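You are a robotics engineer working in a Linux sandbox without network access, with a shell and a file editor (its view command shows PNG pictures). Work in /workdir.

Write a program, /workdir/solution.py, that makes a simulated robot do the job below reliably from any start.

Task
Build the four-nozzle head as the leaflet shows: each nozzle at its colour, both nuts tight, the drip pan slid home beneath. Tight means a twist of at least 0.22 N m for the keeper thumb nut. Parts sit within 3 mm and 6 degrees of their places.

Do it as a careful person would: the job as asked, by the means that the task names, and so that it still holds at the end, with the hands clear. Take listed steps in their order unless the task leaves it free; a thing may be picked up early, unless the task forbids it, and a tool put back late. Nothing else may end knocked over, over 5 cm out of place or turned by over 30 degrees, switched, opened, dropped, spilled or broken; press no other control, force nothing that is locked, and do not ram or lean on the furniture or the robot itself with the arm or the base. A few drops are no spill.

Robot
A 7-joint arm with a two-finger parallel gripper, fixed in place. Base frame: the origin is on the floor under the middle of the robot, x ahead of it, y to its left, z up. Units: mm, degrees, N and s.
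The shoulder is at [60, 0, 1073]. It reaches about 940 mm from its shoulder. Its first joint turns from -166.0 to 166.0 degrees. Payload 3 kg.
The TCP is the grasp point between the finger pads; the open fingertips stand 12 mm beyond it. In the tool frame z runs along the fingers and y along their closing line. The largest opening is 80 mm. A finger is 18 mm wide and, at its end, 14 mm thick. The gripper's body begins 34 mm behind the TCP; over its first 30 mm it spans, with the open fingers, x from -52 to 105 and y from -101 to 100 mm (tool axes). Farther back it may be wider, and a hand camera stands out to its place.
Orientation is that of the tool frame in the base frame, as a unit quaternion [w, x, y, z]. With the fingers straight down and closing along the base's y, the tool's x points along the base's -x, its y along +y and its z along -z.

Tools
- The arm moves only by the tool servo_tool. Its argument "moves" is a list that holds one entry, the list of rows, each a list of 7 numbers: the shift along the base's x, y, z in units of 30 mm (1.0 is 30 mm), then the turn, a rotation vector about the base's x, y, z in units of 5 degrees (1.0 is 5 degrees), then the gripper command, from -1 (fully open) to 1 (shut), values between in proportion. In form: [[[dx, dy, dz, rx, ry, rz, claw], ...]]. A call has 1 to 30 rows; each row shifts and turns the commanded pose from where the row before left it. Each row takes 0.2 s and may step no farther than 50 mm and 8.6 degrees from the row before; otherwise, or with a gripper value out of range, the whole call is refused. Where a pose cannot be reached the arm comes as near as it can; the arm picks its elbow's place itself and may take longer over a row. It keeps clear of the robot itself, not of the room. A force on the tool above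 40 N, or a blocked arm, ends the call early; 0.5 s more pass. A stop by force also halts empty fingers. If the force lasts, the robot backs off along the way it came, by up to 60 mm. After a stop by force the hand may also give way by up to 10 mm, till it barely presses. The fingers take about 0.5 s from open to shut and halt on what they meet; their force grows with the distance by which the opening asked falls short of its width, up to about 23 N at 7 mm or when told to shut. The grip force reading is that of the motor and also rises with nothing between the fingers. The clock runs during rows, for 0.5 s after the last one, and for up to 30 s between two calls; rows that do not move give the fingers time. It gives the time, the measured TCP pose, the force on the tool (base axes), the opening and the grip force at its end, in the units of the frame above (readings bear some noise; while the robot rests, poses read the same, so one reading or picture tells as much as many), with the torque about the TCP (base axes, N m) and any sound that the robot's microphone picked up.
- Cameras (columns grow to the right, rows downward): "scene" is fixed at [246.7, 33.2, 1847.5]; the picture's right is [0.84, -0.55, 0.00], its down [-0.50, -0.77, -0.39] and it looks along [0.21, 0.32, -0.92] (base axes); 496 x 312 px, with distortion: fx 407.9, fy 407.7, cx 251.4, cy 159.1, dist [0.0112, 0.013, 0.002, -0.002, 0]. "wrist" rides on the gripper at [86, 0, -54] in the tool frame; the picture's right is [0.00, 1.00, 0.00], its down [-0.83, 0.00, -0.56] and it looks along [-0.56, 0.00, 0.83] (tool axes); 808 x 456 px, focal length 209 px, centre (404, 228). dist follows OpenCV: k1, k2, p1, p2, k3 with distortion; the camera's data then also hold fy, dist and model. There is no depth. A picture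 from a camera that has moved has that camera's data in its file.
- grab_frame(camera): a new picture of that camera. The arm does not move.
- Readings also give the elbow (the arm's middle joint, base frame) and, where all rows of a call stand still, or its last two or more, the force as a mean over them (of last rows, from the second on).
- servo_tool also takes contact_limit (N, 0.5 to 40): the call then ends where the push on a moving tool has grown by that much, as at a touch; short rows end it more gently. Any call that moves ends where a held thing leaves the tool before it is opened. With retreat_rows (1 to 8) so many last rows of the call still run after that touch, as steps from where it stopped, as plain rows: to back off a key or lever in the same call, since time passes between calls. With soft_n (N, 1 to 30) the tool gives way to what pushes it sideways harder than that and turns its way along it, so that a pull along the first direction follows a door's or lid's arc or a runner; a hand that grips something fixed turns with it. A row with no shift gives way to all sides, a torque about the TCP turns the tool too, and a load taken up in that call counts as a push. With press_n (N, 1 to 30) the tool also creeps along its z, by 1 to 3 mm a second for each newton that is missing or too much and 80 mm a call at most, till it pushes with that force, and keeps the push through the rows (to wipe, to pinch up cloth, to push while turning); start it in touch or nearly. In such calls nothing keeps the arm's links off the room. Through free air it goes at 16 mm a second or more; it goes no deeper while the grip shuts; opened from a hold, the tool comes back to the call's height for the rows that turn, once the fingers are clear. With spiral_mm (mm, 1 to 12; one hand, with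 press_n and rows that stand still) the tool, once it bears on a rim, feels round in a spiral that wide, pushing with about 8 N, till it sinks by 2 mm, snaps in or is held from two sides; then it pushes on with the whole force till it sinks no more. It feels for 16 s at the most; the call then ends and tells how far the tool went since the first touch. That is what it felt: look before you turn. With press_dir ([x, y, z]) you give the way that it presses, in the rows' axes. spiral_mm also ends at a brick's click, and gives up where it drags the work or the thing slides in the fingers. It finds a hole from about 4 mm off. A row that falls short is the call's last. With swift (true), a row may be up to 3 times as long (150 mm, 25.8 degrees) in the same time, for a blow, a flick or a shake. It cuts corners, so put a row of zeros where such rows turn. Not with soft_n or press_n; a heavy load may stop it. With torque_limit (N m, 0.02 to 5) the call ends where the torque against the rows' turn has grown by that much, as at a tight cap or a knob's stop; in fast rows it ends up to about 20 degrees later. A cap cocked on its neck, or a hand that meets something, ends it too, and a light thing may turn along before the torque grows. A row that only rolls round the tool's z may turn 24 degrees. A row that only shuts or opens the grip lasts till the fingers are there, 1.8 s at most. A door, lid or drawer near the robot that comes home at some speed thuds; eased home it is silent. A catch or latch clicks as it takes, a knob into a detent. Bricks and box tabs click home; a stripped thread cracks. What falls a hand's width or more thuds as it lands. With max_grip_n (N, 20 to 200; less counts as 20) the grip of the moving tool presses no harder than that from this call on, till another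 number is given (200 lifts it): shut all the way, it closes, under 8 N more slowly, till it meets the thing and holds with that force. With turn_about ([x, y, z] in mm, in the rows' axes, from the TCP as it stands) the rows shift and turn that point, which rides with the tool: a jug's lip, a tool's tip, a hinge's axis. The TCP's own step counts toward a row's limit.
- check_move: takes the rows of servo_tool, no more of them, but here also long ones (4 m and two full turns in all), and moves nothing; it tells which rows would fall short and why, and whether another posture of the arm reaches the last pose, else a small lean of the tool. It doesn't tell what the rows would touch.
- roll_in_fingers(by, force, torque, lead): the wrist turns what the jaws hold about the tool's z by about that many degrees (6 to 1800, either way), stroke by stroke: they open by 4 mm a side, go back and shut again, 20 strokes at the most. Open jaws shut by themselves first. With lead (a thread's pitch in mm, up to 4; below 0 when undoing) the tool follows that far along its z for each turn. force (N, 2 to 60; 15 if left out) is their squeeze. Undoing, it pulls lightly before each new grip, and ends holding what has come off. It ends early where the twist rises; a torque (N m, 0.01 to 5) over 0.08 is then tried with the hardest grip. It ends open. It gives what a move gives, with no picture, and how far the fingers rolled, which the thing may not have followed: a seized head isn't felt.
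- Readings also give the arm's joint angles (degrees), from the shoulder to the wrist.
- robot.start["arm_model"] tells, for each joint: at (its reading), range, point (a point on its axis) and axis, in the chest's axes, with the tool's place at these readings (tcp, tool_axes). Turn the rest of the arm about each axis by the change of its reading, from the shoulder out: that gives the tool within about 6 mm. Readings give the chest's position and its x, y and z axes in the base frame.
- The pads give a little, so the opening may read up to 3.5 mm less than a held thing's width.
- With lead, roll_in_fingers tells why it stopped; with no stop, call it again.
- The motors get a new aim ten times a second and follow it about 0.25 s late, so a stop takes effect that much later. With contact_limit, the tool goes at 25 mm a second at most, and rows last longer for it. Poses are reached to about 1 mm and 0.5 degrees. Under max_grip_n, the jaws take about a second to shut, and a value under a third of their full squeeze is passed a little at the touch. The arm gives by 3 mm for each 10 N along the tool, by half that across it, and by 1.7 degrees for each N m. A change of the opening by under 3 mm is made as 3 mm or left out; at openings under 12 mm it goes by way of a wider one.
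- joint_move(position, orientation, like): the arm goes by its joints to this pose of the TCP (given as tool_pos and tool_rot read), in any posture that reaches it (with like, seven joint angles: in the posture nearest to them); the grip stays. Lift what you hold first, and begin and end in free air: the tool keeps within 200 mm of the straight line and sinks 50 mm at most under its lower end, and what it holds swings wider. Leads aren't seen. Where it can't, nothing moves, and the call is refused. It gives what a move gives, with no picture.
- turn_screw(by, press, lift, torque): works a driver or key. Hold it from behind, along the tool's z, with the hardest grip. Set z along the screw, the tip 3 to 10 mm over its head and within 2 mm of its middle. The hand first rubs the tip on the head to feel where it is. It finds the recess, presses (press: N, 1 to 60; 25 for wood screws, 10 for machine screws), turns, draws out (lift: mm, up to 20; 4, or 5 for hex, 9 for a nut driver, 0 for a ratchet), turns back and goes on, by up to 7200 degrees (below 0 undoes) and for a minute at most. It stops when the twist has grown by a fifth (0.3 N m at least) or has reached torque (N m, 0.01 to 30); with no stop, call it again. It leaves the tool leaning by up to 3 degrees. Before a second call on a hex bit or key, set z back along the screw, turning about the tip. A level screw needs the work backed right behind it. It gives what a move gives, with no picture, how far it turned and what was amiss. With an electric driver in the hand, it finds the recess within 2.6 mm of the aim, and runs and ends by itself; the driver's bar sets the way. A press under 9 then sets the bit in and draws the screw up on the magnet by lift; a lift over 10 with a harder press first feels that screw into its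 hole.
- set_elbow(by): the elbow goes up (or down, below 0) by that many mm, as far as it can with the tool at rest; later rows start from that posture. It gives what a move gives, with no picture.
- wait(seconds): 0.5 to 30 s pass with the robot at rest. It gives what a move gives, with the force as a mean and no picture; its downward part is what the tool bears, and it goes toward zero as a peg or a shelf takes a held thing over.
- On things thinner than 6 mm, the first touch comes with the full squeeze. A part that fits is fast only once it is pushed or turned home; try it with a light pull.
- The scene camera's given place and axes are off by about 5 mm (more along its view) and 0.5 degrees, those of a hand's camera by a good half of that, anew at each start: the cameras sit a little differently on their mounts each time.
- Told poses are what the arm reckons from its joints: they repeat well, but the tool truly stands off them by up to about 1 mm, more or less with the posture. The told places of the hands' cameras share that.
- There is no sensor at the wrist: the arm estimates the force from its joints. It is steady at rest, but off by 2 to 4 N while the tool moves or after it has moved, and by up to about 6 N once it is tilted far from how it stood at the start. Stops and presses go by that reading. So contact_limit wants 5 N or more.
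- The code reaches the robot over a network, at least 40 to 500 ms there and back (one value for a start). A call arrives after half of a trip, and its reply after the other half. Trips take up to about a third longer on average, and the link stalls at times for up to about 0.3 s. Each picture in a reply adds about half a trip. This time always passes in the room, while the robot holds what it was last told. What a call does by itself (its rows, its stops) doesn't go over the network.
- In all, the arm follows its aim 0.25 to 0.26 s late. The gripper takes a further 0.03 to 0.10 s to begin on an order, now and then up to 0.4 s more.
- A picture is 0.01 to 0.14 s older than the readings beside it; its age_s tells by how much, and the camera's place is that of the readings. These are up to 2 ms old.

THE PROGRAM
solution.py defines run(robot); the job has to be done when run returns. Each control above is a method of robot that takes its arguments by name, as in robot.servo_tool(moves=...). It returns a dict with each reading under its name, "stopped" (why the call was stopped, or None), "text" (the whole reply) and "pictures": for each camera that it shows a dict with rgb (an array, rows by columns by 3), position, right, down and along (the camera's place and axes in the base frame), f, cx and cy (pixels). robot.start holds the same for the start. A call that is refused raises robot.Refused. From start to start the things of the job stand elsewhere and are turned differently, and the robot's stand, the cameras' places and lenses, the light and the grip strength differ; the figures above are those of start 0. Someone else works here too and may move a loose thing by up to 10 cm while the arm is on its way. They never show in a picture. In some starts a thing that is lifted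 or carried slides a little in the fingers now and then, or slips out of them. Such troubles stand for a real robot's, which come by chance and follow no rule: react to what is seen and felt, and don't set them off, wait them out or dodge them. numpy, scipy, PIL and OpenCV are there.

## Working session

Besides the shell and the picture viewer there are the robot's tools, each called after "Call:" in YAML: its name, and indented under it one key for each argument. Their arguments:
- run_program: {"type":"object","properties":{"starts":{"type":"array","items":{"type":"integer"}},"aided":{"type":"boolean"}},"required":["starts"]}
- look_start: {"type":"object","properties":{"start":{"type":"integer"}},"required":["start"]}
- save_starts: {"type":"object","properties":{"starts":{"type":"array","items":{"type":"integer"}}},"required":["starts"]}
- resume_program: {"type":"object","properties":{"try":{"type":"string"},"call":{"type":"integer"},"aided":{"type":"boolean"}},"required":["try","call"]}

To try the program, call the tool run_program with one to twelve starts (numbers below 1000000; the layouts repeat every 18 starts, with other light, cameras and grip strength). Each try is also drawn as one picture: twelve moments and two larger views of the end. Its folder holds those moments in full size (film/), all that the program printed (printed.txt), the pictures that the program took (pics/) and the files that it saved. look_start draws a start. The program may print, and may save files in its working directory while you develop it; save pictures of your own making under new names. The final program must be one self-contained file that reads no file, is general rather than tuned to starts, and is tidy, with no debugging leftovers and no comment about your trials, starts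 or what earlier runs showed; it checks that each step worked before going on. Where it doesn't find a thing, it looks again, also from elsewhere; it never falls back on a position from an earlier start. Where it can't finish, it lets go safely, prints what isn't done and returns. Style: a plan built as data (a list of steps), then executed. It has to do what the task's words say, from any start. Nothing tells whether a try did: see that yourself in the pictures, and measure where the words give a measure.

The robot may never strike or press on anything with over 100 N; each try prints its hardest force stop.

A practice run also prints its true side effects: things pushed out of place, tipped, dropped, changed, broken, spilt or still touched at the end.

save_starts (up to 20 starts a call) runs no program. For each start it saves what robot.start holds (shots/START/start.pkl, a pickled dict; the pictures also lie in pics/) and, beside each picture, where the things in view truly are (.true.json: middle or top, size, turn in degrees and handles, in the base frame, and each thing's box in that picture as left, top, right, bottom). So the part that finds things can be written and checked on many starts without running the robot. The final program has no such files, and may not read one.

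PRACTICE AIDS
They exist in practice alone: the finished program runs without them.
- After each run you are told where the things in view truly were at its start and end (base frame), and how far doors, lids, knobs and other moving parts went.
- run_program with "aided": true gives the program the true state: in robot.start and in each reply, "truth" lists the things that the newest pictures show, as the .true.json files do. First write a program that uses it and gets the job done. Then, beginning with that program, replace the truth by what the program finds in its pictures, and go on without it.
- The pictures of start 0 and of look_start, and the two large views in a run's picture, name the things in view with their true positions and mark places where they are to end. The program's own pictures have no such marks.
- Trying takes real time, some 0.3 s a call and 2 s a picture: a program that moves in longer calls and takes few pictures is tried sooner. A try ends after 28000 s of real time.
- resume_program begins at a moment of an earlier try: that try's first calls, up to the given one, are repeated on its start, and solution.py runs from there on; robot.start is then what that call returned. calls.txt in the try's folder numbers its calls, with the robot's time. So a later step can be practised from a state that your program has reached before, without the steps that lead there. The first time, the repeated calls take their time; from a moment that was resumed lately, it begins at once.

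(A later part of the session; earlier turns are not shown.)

```bash
cd /workdir && cat src/e_plan.py
```

```text
# ---------------------------------------------------------------- choosing grasps and ways

# point: where the pads meet the part. floor: the height on it that the fingertips keep above while
# it is built in. tilts: the fingers' leans that suit building it in.
Grip = namedtuple("Grip", "point width floor tilts")
GRIPS = {PAN: Grip((0, -42, 14), 12, 4, (8, 16)), BUSH: Grip((0, 0, 20), 34, 15.5, (-16, 16)),
         SPACER: Grip((0, 0, 10), 22, 2, (-16, 16)), KEEPER: Grip((0, 0, 7), 36, 3.5, (-3, 3)),
         NUT: Grip((0, 0, 24), 33, 12, (-2, 2)),
         **{nozzle: Grip((0, 0, 43), 19, 31, (-75, 46)) for nozzle in NOZZLES.values()}}
TILTS = (0, 8, -8, 15, -15, 22, -22, 28, -28, 34, -34, -40, -45, -50)
HEADINGS = np.arange(0, 360, 15)
HOVER, SLACK, EASY_REACH = 42.0, 16.0, 560.0
Carry = namedtuple("Carry", "grasp goal heading")


def lean_of(T, heading):
    """How far the top of a pose's z axis leans towards the heading."""
    return bearing((T[2, 2], T[:3, 2] @ towards(heading)))


def centred(in_hand, shape):
    """A part's pose in the hand once the pads have closed on it, which squares it up between them."""
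    T = in_hand.copy()
    if not isinstance(shape, Turned):
        across = T[:3, 0 if shape is PAN else 1]
        square = Rotation.align_vectors([(0, np.sign(across[1]), 0)], [across])[0].as_matrix()
    else:
        square = Rotation.align_vectors([T[:3, 2] * (1, 0, 1)], [T[:3, 2]])[0].as_matrix()
    T = pose(rotation=square) @ T
    T[1, 3] = 0.0
    return T


def release_for(in_hand, goal, heading):
    """The stance at this heading that puts the held part's origin and axis where the goal has them."""
    s = stance(goal[:3, 3], heading, wrapped(bearing(-in_hand[[2, 0], 2]) - lean_of(goal, heading)))
    return moved(s, goal[:3, 3] - (tool(s) @ in_hand)[:3, 3])


def heading_for(in_hand, goal):
    """The heading that turns a held bar or pan as the goal has it."""
    return bearing(goal[:3, :3] @ in_hand[1, :3]) - 90


def tip_room(s):
    """The height of the fingertips' lowest corner."""
    return s[2] - FINGERTIP * np.cos(np.radians(s[4])) - 9 * abs(np.sin(np.radians(s[4])))


def headings_at(part):
    """The headings from which the fingers can close on a part as it lies."""
    if not isinstance(part.shape, Turned):
        first = bearing(part.T[:3, 1 if part.shape is PAN else 0])
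    elif abs(part.T[2, 2]) < 0.97:
        first = bearing(part.T[:3, 2])
    else:
        return HEADINGS + bearing(part.middle - SHOULDER)
    return [first, first + 180]


def raised(s, z, swerve):
    """The stance at this height over another, drawn in or pushed out as far as the arm's reach asks."""
    inward = towards(bearing(SHOULDER - s[:3]) + swerve) * np.sign(apart(s, SHOULDER) - EASY_REACH)
    options = [moved(np.r_[s[:2], z, s[3:]], pull * inward) for pull in range(0, 200, 20)]
    least_room = min(0.0, wrist_of(s)[1] - 0.1)
    return next((option for option in options
                 if all(wrist_of(t)[1] > least_room for t in between(s, option, 36, 9))), options[0])


class Planner:
    """Chooses stances and ways that keep clear of the bench's things and of the arm's limits."""

    def __init__(self, bench):
        self.bench = bench

    def worth(self, s, opening, rise, target, but=()):
        """How good a stance is to go down to from so far above, with the target in sight."""
        room = min(wrist_of(moved(s, h * UP))[1] for h in (0, rise))
        gaps = []
        for h in np.r_[0:rise:14, rise]:
            gaps.append(self.bench.clearance(moved(s, h * UP), opening, but))
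            if gaps[-1] < 1:
                return -np.inf
        eye = (tool(moved(s, 20 * UP)) @ CAMERA)[:3, 3]
        near = [thing for thing in self.bench.things if apart(thing.middle, target) < 12 or thing in but]
        hidden = any(block.hides(target[None], eye, 2)[0] for block in self.bench.blocks(*near)
                     if block.distance(target) > 8)
        turned = abs(s[3] - bearing(s[:3] - SHOULDER))
        return min(*gaps[1:], 9) + 4 * min(room, 1) - turned / 50 - abs(s[4]) / 8 - 8 * hidden

    def carry(self, part, places, rise, final, alongs=(0,)):
        """The best grasp of a part for one of the places, each a goal pose and a heading or None.

        final says that it is to be built in there; alongs are the places along a bar to try.
        """
        grip, best, best_worth = GRIPS[part.shape], None, -np.inf
        opening, floor = grip.width + SLACK, apply(part.T, part.shape.skin)[:, 2].min() + 2
        if part.shape in (BUSH, NUT) and part.T[2, 2] < -0.9:
            grip, floor = grip._replace(point=(0, 0, 0)), floor + 10
        for along, tilt in itertools.product(alongs, TILTS):
            point, picks = apply(part.T, np.add(grip.point, (along, 0, 0))), []
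            for heading in headings_at(part):
                s = stance(point, heading, tilt)
                in_hand = inverse(tool(s)) @ part.T
                ends = [(release_for(in_hand, goal, heading_for(in_hand, goal) if h is None else h), goal)
                        for goal, h in places]
                low, high = grip.tilts if final else (-52, 40)
                ends = [(end, goal) for end, goal in ends if low - 0.5 <= end[4] <= high + 0.5]
                if ends:
                    end, goal = ends[0]
                    floors = (floor, goal[2, 3] + grip.floor if final else TABLE + 2)
                    back = max(0, *((z - tip_room(at)) / np.cos(np.radians(at[4]))
                                    for z, at in zip(floors, (s, end)) if at[4] > -55))
                    s = moved(s, -back * tool(s)[:3, 2])
                    if back < 11:
                        picks.append((self.worth(s, opening, HOVER, point) - abs(along) / 10, s, ends))
            for worth, s, ends in sorted(picks, key=lambda pick: -pick[0])[:2]:
                in_hand = inverse(tool(s)) @ part.T
                for rank, (end, goal) in enumerate(ends):
                    if worth + 13 - rank / 8 <= best_worth or worth == -np.inf:
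                        break
                    end = moved(release_for(in_hand, goal, end[3]), 4 * UP)
                    total = worth - rank / 8 + self.worth(end, grip.width + 10, rise, goal[:3, 3] + 5 * UP, [part])
                    if total > best_worth:
                        best, best_worth = Carry(s, goal, end[3]), total
            if best_worth > 22 - abs(tilt) / 3 - abs(along) / 5:
                break
        note("carry", part.shape.name, final, best_worth, best and best.grasp, best and best.heading)
        return best

    def can_raise(self, part, T):
        """Whether a round part lying at this pose leaves the hand room to lean in over its head."""
        grip, head = GRIPS[part.shape], bearing(T[:3, 2])
        point = apply(T, grip.point) * (1, 1, 0) + (TABLE + 20) * UP
        return all(self.worth(stance(point, *way), grip.width + SLACK, HOVER, point, [part]) > -2
                   for way in ((head, -50), (head + 180, 34)))

    def resting_places(self, part):
        """Lists of places on the table from which a part is easier to build in, the best list first."""
        shape, bench = part.shape, self.bench

        def spots(room, count):
            return [(*spot[:2], bearing(spot - SHOULDER)) for spot in bench.free_spots(part, room, count)]

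        def free(goal):
            return bench.gap(shape, goal, [part]) > 18 and bench.from_edge(apply(goal, shape.skin)).min() > 10

        if not isinstance(shape, Turned):
            turns = (-90, -60, -120, -30, 0, -150, 30) if shape is PAN else range(0, 360, 30)
            goals = [flat(x, y, azimuth + turned) for x, y, azimuth in spots(130, 20) for turned in turns]
            yield [(goal, None) for goal in goals if free(goal)]
            return
        for lean in () if shape in NOZZLES.values() else (0, 14):
            goals = [(flat(x, y, azimuth + turned + side) @ shape.resting(lean), azimuth + turned)
                     for x, y, azimuth in spots(55, 5) for turned in (0, 180, 45, -45, 90, -90, 135)
                     for side in ((0, 180) if lean else (0,))]
            yield [(goal, heading) for goal, heading in goals if free(goal)]
        lean = angle(part.T[:3, 2], UP)
        lying = 97 if lean > 110 else min(set(shape.leans()) - {0, 180}, key=lambda other: abs(other - lean))
        if lean > 30 or shape in NOZZLES.values():
            goals = (flat(x, y, azimuth + turned) @ shape.resting(lying)
                     for x, y, azimuth in spots(100, 30) for turned in (90, -90, 60, -60, 120, -120))
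            goals = itertools.islice((goal for goal in goals if free(goal) and self.can_raise(part, goal)), 16)
            yield [(goal, bearing(goal[:3, 2]) + side) for goal in goals for side in (0, 180)]

    def removal(self, part):
        """The grasp, and the place to set it down, by which a part is best moved; None if there is none."""
        alongs = (0, 20, -20) if part.shape is KEEPER else (0,)
        return next(filter(None, (self.carry(part, places, HOVER, False, alongs)
                                  for places in self.resting_places(part))), None)

    def pinch(self, part):
        """Any grasp that holds a round part as it lies, and the stance that lays it so on a free spot."""
        shape, opening = part.shape, GRIPS[part.shape].width + SLACK
        floor, grasps = apply(part.T, shape.skin)[:, 2].min(), []
        for along, tilt, heading in itertools.product((20, -12, 43, -38) if shape in NOZZLES.values() else
                                                      shape.middle[2:], TILTS, HEADINGS):
            point = apply(part.T, (0, 0, along))
            s = stance(point, heading, tilt)
            s[2] += max(0.0, floor + 2 - tip_room(s))
            skew = abs(part.T[:3, 2] @ tool(s)[:3, 1])
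            grasps.append((self.worth(s, opening, HOVER, point) - 6 * skew - abs(along - 20) / 10, s))
        worth, grasp = max(grasps, key=lambda entry: entry[0])
        note("pinch", shape.name, worth, grasp)
        if worth > -np.inf:
            in_hand = inverse(tool(grasp)) @ part.T
            for spot, turned in itertools.product(self.bench.free_spots(part, 100, 8), (0, 180, 90, -90)):
                end = stance(spot * (1, 1, 0) + (TABLE + grasp[2] - floor) * UP,
                             bearing(spot - SHOULDER) + turned, grasp[4])
                if (self.bench.gap(shape, tool(end) @ in_hand, [part]) > 18
                        and self.worth(moved(end, 4 * UP), opening, HOVER, spot, [part]) > 0):
                    return grasp, end
        return None

    def drag(self, part):
        """A grasp near the end of a bar, and a place to draw it to, over the table, where it is easier to take."""
        bench, shares = self.bench, np.linspace(0.2, 1, 8)
        alongs = (60, -60, 120, -120, 145, -145)

        def ease(shift):
            point = apply(part.T, (0, 0, 16)) + shift
            worths = [self.worth(stance(point, heading), GRIPS[part.shape].width + SLACK, HOVER, point, [part])
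                      for heading in headings_at(part)]
            return max(*worths, -20 - abs(apart(point, SHOULDER) - EASY_REACH) / 5) - np.linalg.norm(shift) / 40

        least = min(8.0, bench.gap(part.shape, part.T, [part]) - 1)
        shifts = [distance * towards(way) for distance in (50, 110, 170) for way in range(0, 360, 15)]
        shifts = [shift for shift in shifts if bench.from_edge(apply(part.T, part.shape.skin) + shift).min() > 0
                  and all(bench.gap(part.shape, shifted(part.T, k * shift), [part]) > least for k in shares)]
        for shift in sorted(shifts, key=ease, reverse=True)[:15]:
            carry = self.carry(part, [(shifted(part.T, shift), None)], HOVER, False, alongs)
            if carry and all(bench.clearance(moved(carry.grasp, k * shift), 40, [part]) > 1 for k in shares):
                return carry
        return None

    def clear(self, path, opening, part, in_hand):
        """Whether the hand and what it holds can follow the path; the ends may be tighter."""
        stances = [s for a, b in itertools.pairwise(path) for s in between(a, b, 18, 9)]
        least_room = min(0.0, wrist_of(path[0])[1] - 0.2, wrist_of(path[-1])[1] - 0.2)
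        for s in stances[len(stances) // 2:] + stances[:len(stances) // 2]:
            out = min(apart(s, end) + 2 * np.abs(s[3:] - end[3:]).sum() for end in (path[0], path[-1]))
            margin = min(0.5 + out / 3, 12)
            if self.bench.clearance(s, opening, [part], least_room) < margin:
                return False
            if part and out > 1:
                T = tool(s) @ in_hand
                height = apply(T, part.shape.skin)[:, 2].min() - TABLE
                if min(self.bench.gap(part.shape, T, [part]), height) < margin:
                    return False
        return True

    def way(self, start, end, opening, part=None, in_hand=None):
        """The lowest clear way between two stances: up or down, across, and up or down again.

        A held part is kept as low as it starts for as much of the way as is clear.
        """
        middle = (start + end) / 2
        middle[:2] = (SHOULDER + EASY_REACH * towards(bearing(middle[:3] - SHOULDER)))[:2]
        detours = [], [np.r_[middle[:4], 0]], [np.r_[middle[:3], start[3:]], np.r_[middle[:3], end[3:]]]
        for swerve, z in itertools.product((0, 50, -50), np.r_[min(start[2], end[2]):1240:20]):
            for detour in detours:
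                path = [start, raised(start, z, swerve), *(np.r_[s[:2], z, s[3:]] for s in detour),
                        raised(end, z, swerve), end]
                if self.clear(path, opening, part, in_hand):
                    for share in (0.85, 0.7, 0.55, 0.4, 0.25) if part and z > start[2] + 20 else ():
                        corner = path[1] + share * (path[2] - path[1])
                        low = [start, np.r_[corner[:2], start[2], corner[3:]], corner, *path[2:]]
                        if self.clear(low, opening, part, in_hand):
                            return low[1:]
                    return path[1:]
        raise Trouble("there is no clear way for the hand")
```

```bash
cd /workdir && cat src/f_job.py src/g_build.py
```

```text
# ---------------------------------------------------------------- finding and handling the parts

OVERVIEW, EMPTY = 1100.0, 3.0
MARK = (-15.0, -22.0, 103.5)
MARK_TINTS = {"red": (-0.9, 0.0), "yellow": (-0.15, 1.0), "green": (0.8, 0.45), "blue": (0.6, -0.8)}


def around(radius, azimuth, z):
    """A point at this distance and bearing from the shoulder."""
    return (SHOULDER + radius * towards(azimuth)) * (1, 1, 0) + z * UP


class Hands:
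    """Finds, fetches and sets down the parts."""

    def __init__(self, robot):
        self.arm, self.bench = Arm(robot), Bench()
        self.planner = Planner(self.bench)
        self.part, self.in_hand = None, None

    @property
    def frame(self):
        return self.bench.all(FRAME)[0]

    @property
    def facing(self):
        return bearing(self.frame.T[:3, 1])

    def travel(self, s, opening=None):
        """Goes to a stance by a clear way; empty fingers take the given opening meanwhile."""
        arm = self.arm
        if opening and not self.part:
            if self.bench.clearance(arm.stance, opening, (), -np.inf) < 3:
                self.back_off(opening)
            arm.claw = opening
        arm.move(*self.planner.way(arm.stance, s, max(arm.opening, arm.claw), self.part, self.in_hand))
        arm.reckon()

    def untwist(self):
        """Brings the elbow back over the arm, high above the bench, if it has swung to the side."""
        arm = self.arm
        if abs(arm.reply["joint angles"][2]) > 65:
            azimuth = bearing(arm.T[:3, 3] - SHOULDER)
            self.travel(stance(around(420, azimuth, OVERVIEW + 50), azimuth))
            arm.call("joint_move", position=arm.reply["tool_pos"], orientation=arm.reply["tool_rot"],
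                     like=[azimuth, -25, 0, 130, 0, 70, 0])

    def views_from(self, stances):
        """A picture from each stance, or from as little above it as leaves the hand clear."""
        views = []
        for s in stances:
            free = [t for t in (moved(s, h * UP) for h in range(0, 140, 20)) if self.bench.clearance(t, 80) > 15]
            if free:
                self.travel(free[0], 80.0)
                views.append(self.arm.look())
        return views

    def overviews(self):
        """Stances from which the bench is seen from above to both sides of the frame."""
        azimuth = bearing(self.frame.middle - SHOULDER)
        radius = min(apart(self.frame.middle, SHOULDER) + 40, 670)
        return [stance(around(radius, azimuth + side * 8, OVERVIEW - 10), azimuth + side * 70, -15)
                for side in (-1, 1)]

    def about(self, point, height):
        """Stances from which a place on the bench is seen from three sides."""
        azimuth = bearing(point - SHOULDER)
        middle = around(np.clip(apart(point, SHOULDER), 390, 720), azimuth, TABLE + height)
        return [stance(middle - 30 * towards(azimuth + turned), azimuth + turned, -8) for turned in (-75, 15, 105)]

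    def facing_frame(self, places):
        return [stance(apply(self.frame.T, at), self.facing + turned, tilt) for at, turned, tilt in places]

    def survey(self):
        """Finds everything on the bench, and how the hand camera sits on its mount."""
        arm, bench = self.arm, self.bench
        scene = arm.scene()
        mat = scene.on_level(np.argwhere(scene.colours["mat"])[::7, ::-1], TABLE) - SHOULDER
        middle = bearing(unit(mat[np.hypot(mat[:, 0], mat[:, 1]) < 850]).sum(0))
        arm.move(np.r_[arm.stance[:2], OVERVIEW, arm.stance[3:]])
        bench.things, views = [], []
        for azimuths in ((middle + 18, middle - 18), (middle - 55, middle + 55)):
            if not bench.things:
                views += self.views_from(stance(around(450, a, OVERVIEW), a, -8) for a in azimuths)
                bench.outline(views)
                bench.take_stock(views, [FRAME])
        if not bench.things:
            raise Trouble("the frame is not in sight")
        views += self.views_from(self.overviews())
        bench.things = []
        bench.take_stock(views, [shape for shape in STOCK if shape not in NOZZLES.values()])
        for nozzle in NOZZLES.values():
            bench.find_in_caddy(nozzle, views)
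        if FRAME in bench.missing():
            raise Trouble("the frame is not in sight")
        frame = self.frame
        close = self.views_from(self.facing_frame((
            ((60, 0, 200), 70, -10), ((0, 20, 250), 0, -25), ((-60, 0, 200), -70, -10), ((0, 10, 180), 0, 0))))
        result = fit(FRAME, frame.T, views + close, (10, 10, 1, 0, 0, 5), bench.blocks(frame),
                     (10, 6, 4, 3, 2, 1.5, 1.5), mount=arm.mount)
        note("frame", result.T, result.support, arm.mount[:3, 3])
        if result.support < 0.5:
            raise Trouble("the frame is not seen clearly")
        frame.T = result.T
        bench.things = [frame]
        bench.take_stock(views)
        for t in bench.things: note(t.shape.name, t.T)
        self.restock()

    def read_marks(self):
        """The hole for each colour, from the marks on the front of the bridge."""
        for at in ((0, -75, 165), (0, -100, 175), (10, -65, 185)):
            for view in self.views_from(self.facing_frame([(at, 0, 8)])):
                tints = np.array([view.tint(apply(self.frame.T, np.add(MARK, (x, 0, 0))),
                                            apply(self.frame.T, np.add(MARK, (x + 25, 0, 0)))) for x in HOLES])
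                likeness = unit(tints) @ unit(np.array(list(MARK_TINTS.values()))).T
                colours = [list(MARK_TINTS)[i] for i in likeness.argmax(1)]
                note("marks", colours, tints.ravel())
                if len(set(colours)) == len(HOLES) and np.linalg.norm(tints, axis=1).min() > 0.25:
                    return dict(zip(colours, HOLES))
        raise Trouble("the colour marks can't be read")

    def restock(self):
        """Looks for whatever is missing: where it was last, then farther and farther about."""
        bench = self.bench
        azimuth = bearing(self.frame.middle - SHOULDER)
        rounds = [self.about(thing.middle, height) for height in (190, 300) for thing in bench.lost]
        rounds += [self.about(around(600, azimuth + turned, 0), 300) for turned in (-35, 0, 35)]
        for stances in rounds:
            if set(bench.missing()) - {LEAFLET, CADDY}:
                views = self.views_from(stances)
                bench.strike_off(views)
                bench.take_stock(views, fallen=True)

    def refit(self, part, views, spread, reaches=(8, 5, 3, 2, 1.5)):
        """Corrects a part's pose from the pictures, which have to show it there."""
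        result = fit(part.shape, part.T, views, spread, self.bench.blocks(part), reaches)
        note("refit", part.shape.name, result.T, result.support, result.count, "by", result.T[:3, 3] - part.T[:3, 3])
        if result.support < SURE:
            self.bench.lose(part)
            raise Trouble(f"the {part.shape.name} is not where it was")
        part.T = result.T

    def pick(self, part, grasp, exactly=True):
        """Takes hold of a part, aiming the grasp anew from each closer look; exactly is for building in."""
        arm, grip, planned = self.arm, GRIPS[part.shape], part.T
        upright = isinstance(part.shape, Turned) and abs(part.T[2, 2]) > 0.97
        spin = 0 if upright and part.shape is not NUT else 30
        above, wide = moved(grasp, HOVER * UP), grip.width + SLACK + 14
        self.travel(above, wide if self.bench.clearance(above, wide) > 3 else grip.width + SLACK)
        views = [arm.look()]
        if self.bench.strike_off(views):
            raise Trouble("something on the bench has been moved")
        self.refit(part, views, (10, 10, 0.5, 0, 0, spin))
        if upright:
            grasp = moved(grasp, part.T[:3, 3] - planned[:3, 3])
        else:
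            grasp = stance_of(part.T @ inverse(planned) @ tool(grasp))
        arm.claw = grip.width + SLACK
        arm.move(moved(grasp, (HOVER - 6) * UP), moved(grasp, 8 * UP), step=15)
        arm.settle(grasp)
        views.append(arm.look())
        self.refit(part, views, (2, 2, 1, 0, 0, spin / 5), (3, 2, 1.5))
        arm.grip(0)
        note("gripped", arm.opening, (inverse(views[-1].tool) @ part.T)[:3, 3], arm.T[:3, 3] - views[-1].tool[:3, 3])
        if arm.opening < EMPTY or exactly and not grip.width - 7 < arm.opening < grip.width + 3:
            self.bench.lose(part)
            raise Trouble(f"the fingers missed the {part.shape.name}")
        self.part, self.in_hand = part, centred(inverse(views[-1].tool) @ part.T, part.shape)

    def lift(self):
        """Lifts the held part out of the caddy or its seat, and over the small parts."""
        upright = (self.arm.T @ self.in_hand)[2, 2] > 0.9
        self.arm.rise(86 if self.part.shape in NOZZLES.values() and upright else 36)

    def check_hold(self, view):
        """Measures how the part sits in the fingers. Returns how far it has slid; None if it isn't made out."""
        shape, held, heading = self.part.shape, view.tool @ self.in_hand, self.arm.stance[3]
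        best = first = fit(shape, held, [view], (2, 0.5, 3, 0, 4, 0), reaches=(4, 3, 2, 1.5), heading=heading)
        to_beat = first.support + 0.08
        if first.support < 0.65:
            for drop, pitch in itertools.product((0, 5, -5, 10), (0, -8, 8, -18, 18, -30, 30, -45, 45)):
                guess = nudged(held, np.r_[-drop * UP, pitch * view.tool[:3, 1]], view.tool[:3, 3])
                other = fit(shape, guess, [view], (4, 0.5, 4, 0, 6, 0), heading=heading)
                worth = other.support - max(0.0, angle(other.T[:3, 2], held[:3, 2]) - 4) / 120
                if other.count > 20 and worth > to_beat:
                    best, to_beat = other, worth
        slide = np.abs(apply(best.T, shape.skin) - apply(held, shape.skin)).max()
        note("hold", (inverse(view.tool) @ best.T)[:3, 3], self.in_hand[:3, 3], lean_of(best.T, heading) - lean_of(held, heading), first.support, best.support, best.count, "slide", slide)
        if best.support < SURE:
            return None
        if slide < 2 and isinstance(shape, Turned):
            best = fit(shape, held, [view], (1, 0.5, 0.1, 0, 0.3, 0), reaches=(2, 1.5), heading=heading)
        self.in_hand = centred(inverse(view.tool) @ best.T, shape)
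        self.part.T = view.tool @ self.in_hand
        return slide

    def release(self):
        """Opens the fingers from the part and lifts them off it."""
        part = self.part
        self.arm.ease()
        part.T = self.arm.T @ self.in_hand
        self.arm.grip(GRIPS[part.shape].width + 10)
        self.part = None
        self.arm.rise(HOVER)
        return part

    def set_down(self, goal, heading):
        """Puts the held part on the table. Unless it was put squarely on its foot, it is then looked for."""
        self.travel(moved(release_for(self.in_hand, goal, heading), HOVER * UP))
        view = self.arm.look()
        if self.bench.strike_off([view], self.part):
            raise Trouble("something on the bench has been moved")
        slide = self.check_hold(view)
        s = release_for(self.in_hand, goal, heading)
        if abs(s[4] - self.arm.stance[4]) > 8:
            s = moved(self.arm.stance, -HOVER * UP)
        s[2] += max(0.0, TABLE + 1 - tip_room(s))
        self.arm.move(moved(s, 20 * UP), step=15)
        self.arm.advance(s, -UP)
        part = self.release()
        if slide is None or angle(part.T[:3, 2], UP) > 5:
            self.bench.lose(part)
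        else:
            part.T = flat(*part.T[:2, 3], bearing(part.T[:3, 0]))

    def shift(self, part):
        """Moves a part to a free place that is easy to reach, upright if it can. Returns whether it could."""
        if carry := self.planner.removal(part):
            self.pick(part, carry.grasp, exactly=False)
            self.lift()
            self.set_down(carry.goal, carry.heading)
            return True
        if part.shape is KEEPER and (carry := self.planner.drag(part)):
            self.pick(part, carry.grasp)
            pull = (carry.goal - part.T)[:3, 3] * (1, 1, 0)
            self.arm.move(moved(self.arm.stance, pull + UP), step=12, contact_limit=15)
            self.release()
            part.T = flat(*part.T[:2, 3], bearing(part.T[:3, 0]))
            return True
        if isinstance(part.shape, Turned) and (stances := self.planner.pinch(part)):
            grasp, end = stances
            self.pick(part, grasp, exactly=False)
            self.in_hand = inverse(tool(grasp)) @ part.T
            self.lift()
            self.travel(moved(end, HOVER * UP))
            self.arm.advance(end, -UP)
            self.bench.lose(self.release())
            return True
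        return False

    def fetch(self, shape, places, rise):
        """Takes a part so that it can be built in at one of the places. Returns that place.

        One that lies out of reach or the wrong way for that is first set down in a better place;
        failing that, a small part that lies close to it is.
        """
        for _ in range(5):
            self.restock()
            parts = sorted(self.bench.loose(shape), key=lambda part: apart(part.middle, self.arm.T[:3, 3]))
            if not parts:
                raise Trouble(f"no {shape.name} is in sight")
            for part in parts:
                if carry := self.planner.carry(part, places, rise, True):
                    self.pick(part, carry.grasp)
                    self.lift()
                    return carry.goal, carry.heading
            neighbours = [thing for part in parts for thing in self.bench.others(*parts)
                          if thing.loose and thing.shape in (BUSH, SPACER, NUT)
                          and apart(thing.middle, apply(part.T, GRIPS[shape].point)) < 65]
            if not any(self.shift(thing) for thing in parts + neighbours):
                self.bench.lose(parts[0])
                break
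        raise Trouble(f"the {shape.name} lies where the fingers can't take it")

    def back_off(self, opening):
        """Lifts the hand, and what it holds, out of a tight place."""
        arm, part = self.arm, self.part
        arm.ease()
        for _ in range(5):
            above = moved(arm.stance, 25 * UP)
            gaps = [self.bench.clearance(arm.stance, opening, [part], -np.inf)]
            if part:
                gaps.append(self.bench.gap(part.shape, arm.T @ self.in_hand, [part]))
            if min(gaps) > 12 or wrist_of(above)[1] < min(0.0, wrist_of(arm.stance)[1]):
                break
            arm.follow(between(arm.stance, above, 12, 5))

    def let_go(self):
        """Sets down whatever the fingers still hold on a free spot, and backs off."""
        part = self.part
        if part and self.arm.opening < EMPTY:
            self.part = None
            self.bench.lose(Thing(part.shape, self.arm.T @ self.in_hand))
            self.bench.lose(part)
        elif part:
            self.back_off(self.arm.opening)
            part.T = self.arm.T @ self.in_hand
            for goal, heading in itertools.chain.from_iterable(self.planner.resting_places(part)):
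                heading = heading_for(self.in_hand, goal) if heading is None else heading
                s = moved(release_for(self.in_hand, goal, heading), 4 * UP)
                worth = self.planner.worth(s, self.arm.opening + 10, HOVER, goal[:3, 3], [part])
                if abs(s[4]) < 55 and worth > -np.inf:
                    return self.set_down(goal, heading)
            raise Trouble(f"there is no place to set the {part.shape.name} down")
        else:
            self.arm.grip(max(self.arm.claw, self.arm.opening + 10))
        self.back_off(self.arm.opening)


# ---------------------------------------------------------------- building the head

# seat: the part's pose on the frame. entry: how far above its seat it begins to fit.
Step = namedtuple("Step", "title action shape seat entry")
ATTEMPTS = 8
THREAD_PITCH, TIGHT = 1.25, 0.35
PAN_ENTRY, HANDLE_END, NOZZLE_SEAT = -56.0, -64.0, 120.0


class Builder(Hands):
    """Carries out the steps and checks each of them."""

    def line_up(self, seat, heading, rise):
        """Holds the part so far over its seat, measuring both from there. Returns the stance at the seat."""
        frame = self.frame.T
        for _ in range(4):
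            s = release_for(self.in_hand, frame @ seat, heading)
            self.travel(moved(s, rise * UP))
            view = self.arm.look()
            slide = self.check_hold(view)
            if slide is None:
                raise Trouble(f"the {self.part.shape.name} can't be made out in the fingers")
            near = fit(FRAME, frame, [view], (2, 2, 1, 0, 0, 0.3), self.bench.blocks(self.frame), (3, 2, 1.5))
            note("near", (inverse(self.frame.T) @ near.T)[:3, 3], near.support, near.count)
            if near.support > SURE:
                frame = near.T
            s = release_for(self.in_hand, frame @ seat, heading)
            if any(self.bench.clearance(moved(s, h * UP), self.arm.opening + 6, [self.part]) < -1
                   for h in (2, 20, rise)):
                break
            if slide < 3:
                return s
        raise Trouble(f"the {self.part.shape.name} has slid too far in the fingers")

    def take_for(self, step, seat):
        """Fetches the step's part, unless it is still in hand. Returns its seat and the hand's heading there."""
        goal = self.frame.T @ seat
        if isinstance(step.shape, Turned):
            places = [(goal, self.facing + turned) for turned in sorted(wrapped(HEADINGS), key=abs)]
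        else:
            places = [(goal @ flat(0, 0, turned, 0), None) for turned in ((0,) if step.shape is PAN else (0, 180))]
        goal, heading = self.fetch(step.shape, places, step.entry + 12)
        return inverse(self.frame.T) @ goal, heading

    def lower_in(self, step, seat, heading, slack):
        """Lowers the held part onto its seat. Where it catches, it is felt in or lined up again."""
        arm = self.arm
        for _ in range(3):
            s = self.line_up(seat, heading, step.entry + 12)
            arm.settle(moved(s, (step.entry + 3) * UP))
            short = arm.advance(s, -UP)
            note("short", short, arm.T[:3, 3] - s[:3])
            for width in (3, 4):
                if short > slack:
                    arm.follow([arm.stance] * 3, press_n=8, spiral_mm=width, press_dir=[0, 0, -1])
                    short = arm.T[2, 3] - s[2]
                    note("spiral", short, arm.T[:3, 3] - s[:3])
            if short <= slack:
                return
            arm.move(np.r_[arm.stance[:2], s[2] + step.entry + 12, s[3:]], step=12)
        raise Trouble(f"the {step.shape.name} does not go into its place")

    def over_seat(self, step, views, heights=(0,)):
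        """The pose in which the pictures show the step's part on its seat or straight over it, or None."""
        seat = self.frame.T @ step.seat
        others = self.bench.blocks(*(t for t in self.bench.all(step.shape) if apart(t.T[:3, 3], seat[:3, 3]) < 30))
        spin = 30 if step.shape is NUT else 0 if isinstance(step.shape, Turned) else 1
        fits = [fit(step.shape, seat @ flat(0, 0, turned, z), views, (2, 2, 3, 0, 0, spin), others, (5, 3, 2, 1.5))
                for z in heights for turned in ((0, 24, 48) if step.shape is NUT else (0,))]
        best = max(fits, key=lambda found: found.support * (found.count > 15))
        note("seated", step.shape.name, (inverse(seat) @ best.T)[:3, 3], best.support, best.count)
        seen = best.support > SURE and best.count > 15
        return best.T if seen and apart(best.T[:3, 3], seat[:3, 3]) < 2.5 else None

    def seated(self, step, T):
        return T is not None and np.linalg.norm((T - self.frame.T @ step.seat)[:3, 3]) < 2.5

    def accept(self, step, part, views):
        """Books a part as built in, if the pictures, or else a second look, show it in its place."""
        self.bench.lose(part)
        if not (self.seated(step, self.over_seat(step, views))
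                or self.seated(step, self.over_seat(step, self.look_at(step)))):
            raise Trouble(f"the {step.shape.name} is not seen in its place")
        self.bench.lost.remove(part)
        self.bench.things.append(Thing(step.shape, self.frame.T @ step.seat, loose=False))

    def look_at(self, step):
        x, _, z = step.seat[:3, 3] + step.shape.high * UP
        at, tilt = ((x, -90, 90), 0) if step.shape is PAN else ((x, -10, z + 45), 0)
        return self.views_from(self.facing_frame([(at, turned, tilt) for turned in (-25, 25)]))

    def insert(self, step):
        self.lower_in(step, *self.take_for(step, step.seat), slack=2.2)
        self.accept(step, self.release(), [self.arm.look()])

    def slide_in(self, step):
        """Sets the pan between its rails, slides it in by its handle and pushes it the last of the way."""
        arm, bench, inward = self.arm, self.bench, self.frame.T[:3, 1]
        self.restock()
        for part in [thing for thing in bench.things if thing.shape in GRIPS and thing.shape is not PAN]:
            if bench.gap(APRON, self.frame.T, bench.others(part)) < 3 and not self.shift(part):
                raise Trouble(f"the {part.shape.name} lies in the pan's way")
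        self.lower_in(step, *self.take_for(step, pose((0, PAN_ENTRY, PLATE_TOP))), slack=2.5)
        arm.ease()
        start = moved(arm.stance, 0.3 * UP)
        travel = max(d for d in range(0, 46, 2) if d == 0 or
                     self.bench.clearance(moved(start, d * inward + 4 * UP), 24, [self.part]) > 4)
        if arm.follow(between(start, moved(start, travel * inward), 5, 5), contact_limit=15):
            arm.move(start, step=8)
            raise Trouble("the drip pan catches on its way in")
        pan = self.part
        pan.T = arm.T @ self.in_hand
        arm.grip(24)
        self.part = None
        end = apply(pan.T, (0, HANDLE_END, 0))
        pushing = stance(end * (1, 1, 0) + (TABLE + PLATE_TOP + 18) * UP - 10.6 * inward, self.facing, 8)
        arm.move(moved(arm.stance, -10 * inward), moved(pushing, -8 * inward), step=10)
        arm.grip(0)
        left = (apply(self.frame.T @ step.seat, (0, HANDLE_END, 0)) - end) @ inward
        short = arm.advance(moved(pushing, left * inward), inward)
        note("pan", travel, left, short)
        pan.T = shifted(pan.T, (left - short) * inward)
        arm.move(moved(arm.stance, -18 * inward), moved(arm.stance, 45 * UP - 22 * inward), step=12)
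        arm.grip(60)
        self.accept(step, pan, [arm.look()])

    def make_room(self, step):
        """Moves aside the parts that the fingers could not take any more with the nozzles in the frame."""
        self.restock()
        later = copy.copy(self.bench)
        standing = [Thing(nozzle, self.frame.T @ pose((x, 0, NOZZLE_SEAT)))
                    for nozzle, x in zip(NOZZLES.values(), HOLES)]
        for part in [thing for shape in (SPACER, KEEPER, NUT) for thing in self.bench.loose(shape)]:
            later.things = self.bench.things + standing
            if not Planner(later).removal(part):
                self.shift(part)

    def start_nut(self, step):
        """Takes hold of the nut that is on the stud already, or else fetches one and sets it there."""
        stud = (self.frame.T @ step.seat)[:3, 3]
        for nut in self.bench.loose(NUT):
            if apart(nut.middle, stud) < 5:
                point, opening = apply(nut.T, GRIPS[NUT].point), GRIPS[NUT].width + SLACK
                return self.pick(nut, max((stance(point, heading) for heading in HEADINGS),
                                          key=lambda s: self.planner.worth(s, opening, HOVER, point)))
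        self.lower_in(step._replace(entry=2), *self.take_for(step, shifted(step.seat, 8 * UP)), slack=3.5)
        if np.linalg.norm(apply(self.in_hand, GRIPS[NUT].point)) > 4 or abs(self.arm.stance[4]) > 3.5:
            raise Trouble("the thumb nut has slid too far in the fingers")

    def screw_on(self, step):
        """Rolls a nut down its stud till it is tight."""
        arm = self.arm
        self.start_nut(step)
        nut, self.part = self.part, None
        nut.T = self.frame.T @ step.seat
        self.bench.lose(nut)
        heading, wrist = arm.stance[3], arm.reply["joint angles"][6]
        for _ in range(5):
            if stopped := arm.call("roll_in_fingers", by=720, force=15, torque=TIGHT, lead=THREAD_PITCH):
                break
        arm.grip(max(arm.opening, GRIPS[NUT].width + 12))
        arm.rise(HOVER)
        arm.turn_back(heading, wrist)
        if "torque asked for" not in (stopped or ""):
            raise Trouble("the thumb nut is not tight yet")
        self.accept(step, nut, [arm.look()])

    def persist(self, action, *arguments):
        """Tries an action again and again, setting things right after each trouble."""
        for attempt in range(ATTEMPTS):
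            try:
                if attempt:
                    self.let_go()
                self.untwist()
                return action(*arguments)
            except Trouble as trouble:
                print(f"Trouble: {trouble}")
                note("TROUBLE", trouble)
                last = trouble
        raise last

    def carry_out(self, step):
        """Does a step. If its part was lost over its seat, that is the first place to look for it."""
        for part in list(self.bench.lost):
            if part.shape is step.shape and apart(part.T[:3, 3], (self.frame.T @ step.seat)[:3, 3]) < 25:
                T = self.over_seat(step, self.look_at(step), range(0, step.entry + 1, 4))
                if T is not None:
                    done = self.seated(step, T) and step.shape is not NUT
                    self.bench.lost.remove(part)
                    self.bench.things.append(Thing(step.shape, T, loose=not done))
                    if done:
                        return
        step.action(self, step)

    def stand_clear(self):
        azimuth = bearing(self.arm.T[:3, 3] - SHOULDER)
        self.travel(stance(around(400, azimuth, OVERVIEW - 40), azimuth), 80.0)


def make_plan(holes, colours):
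    """The leaflet's steps, given the hole of each colour and the order in which to take the nozzles."""
    return [
        Step("slide the drip pan home", Builder.slide_in, PAN, pose((0, 3, PLATE_TOP)), 16),
        *(Step(f"seat guide bush {i}", Builder.insert, BUSH, pose((x, 0, 96)), 14)
          for i, x in enumerate(HOLES, 1)),
        Step("make room around the frame", Builder.make_room, None, None, None),
        *(Step(f"put the {colour} nozzle in at its mark", Builder.insert, NOZZLES[colour],
               pose((holes[colour], 0, NOZZLE_SEAT)), 72) for colour in colours),
        *(Step(f"put spacer {i} on its stud", Builder.insert, SPACER, pose((x, 0, BRIDGE_TOP)), 35)
          for i, x in enumerate(STUDS, 1)),
        Step("lay the keeper bar over the nozzles", Builder.insert, KEEPER, pose((0, 0, 125)), 51),
        *(Step(f"screw thumb nut {i} tight", Builder.screw_on, NUT, pose((x, 0, 135)), 10)
          for i, x in enumerate(STUDS, 1)),
    ]


def run(robot):
    builder, steps = Builder(robot), None
    try:
        builder.persist(builder.survey)
        holes = builder.persist(builder.read_marks)
        reach = {thing.shape: apart(thing.middle, SHOULDER) for thing in builder.bench.things}
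        steps = make_plan(holes, sorted(holes, key=lambda colour: reach.get(NOZZLES[colour], np.inf)))
        while steps:
            note("STEP", steps[0].title); checkpoint(builder, holes, steps)
            builder.persist(builder.carry_out, steps[0])
            print(f"Done: {steps.pop(0).title}")
    except Trouble as trouble:
        print(f"Stopped: {trouble}")
        print("Not done:", "; ".join(step.title for step in steps) if steps else "the whole job")
    for action in (builder.let_go, builder.stand_clear):
        try:
            action()
        except Trouble as trouble:
            print(f"Trouble in clearing away: {trouble}")
```

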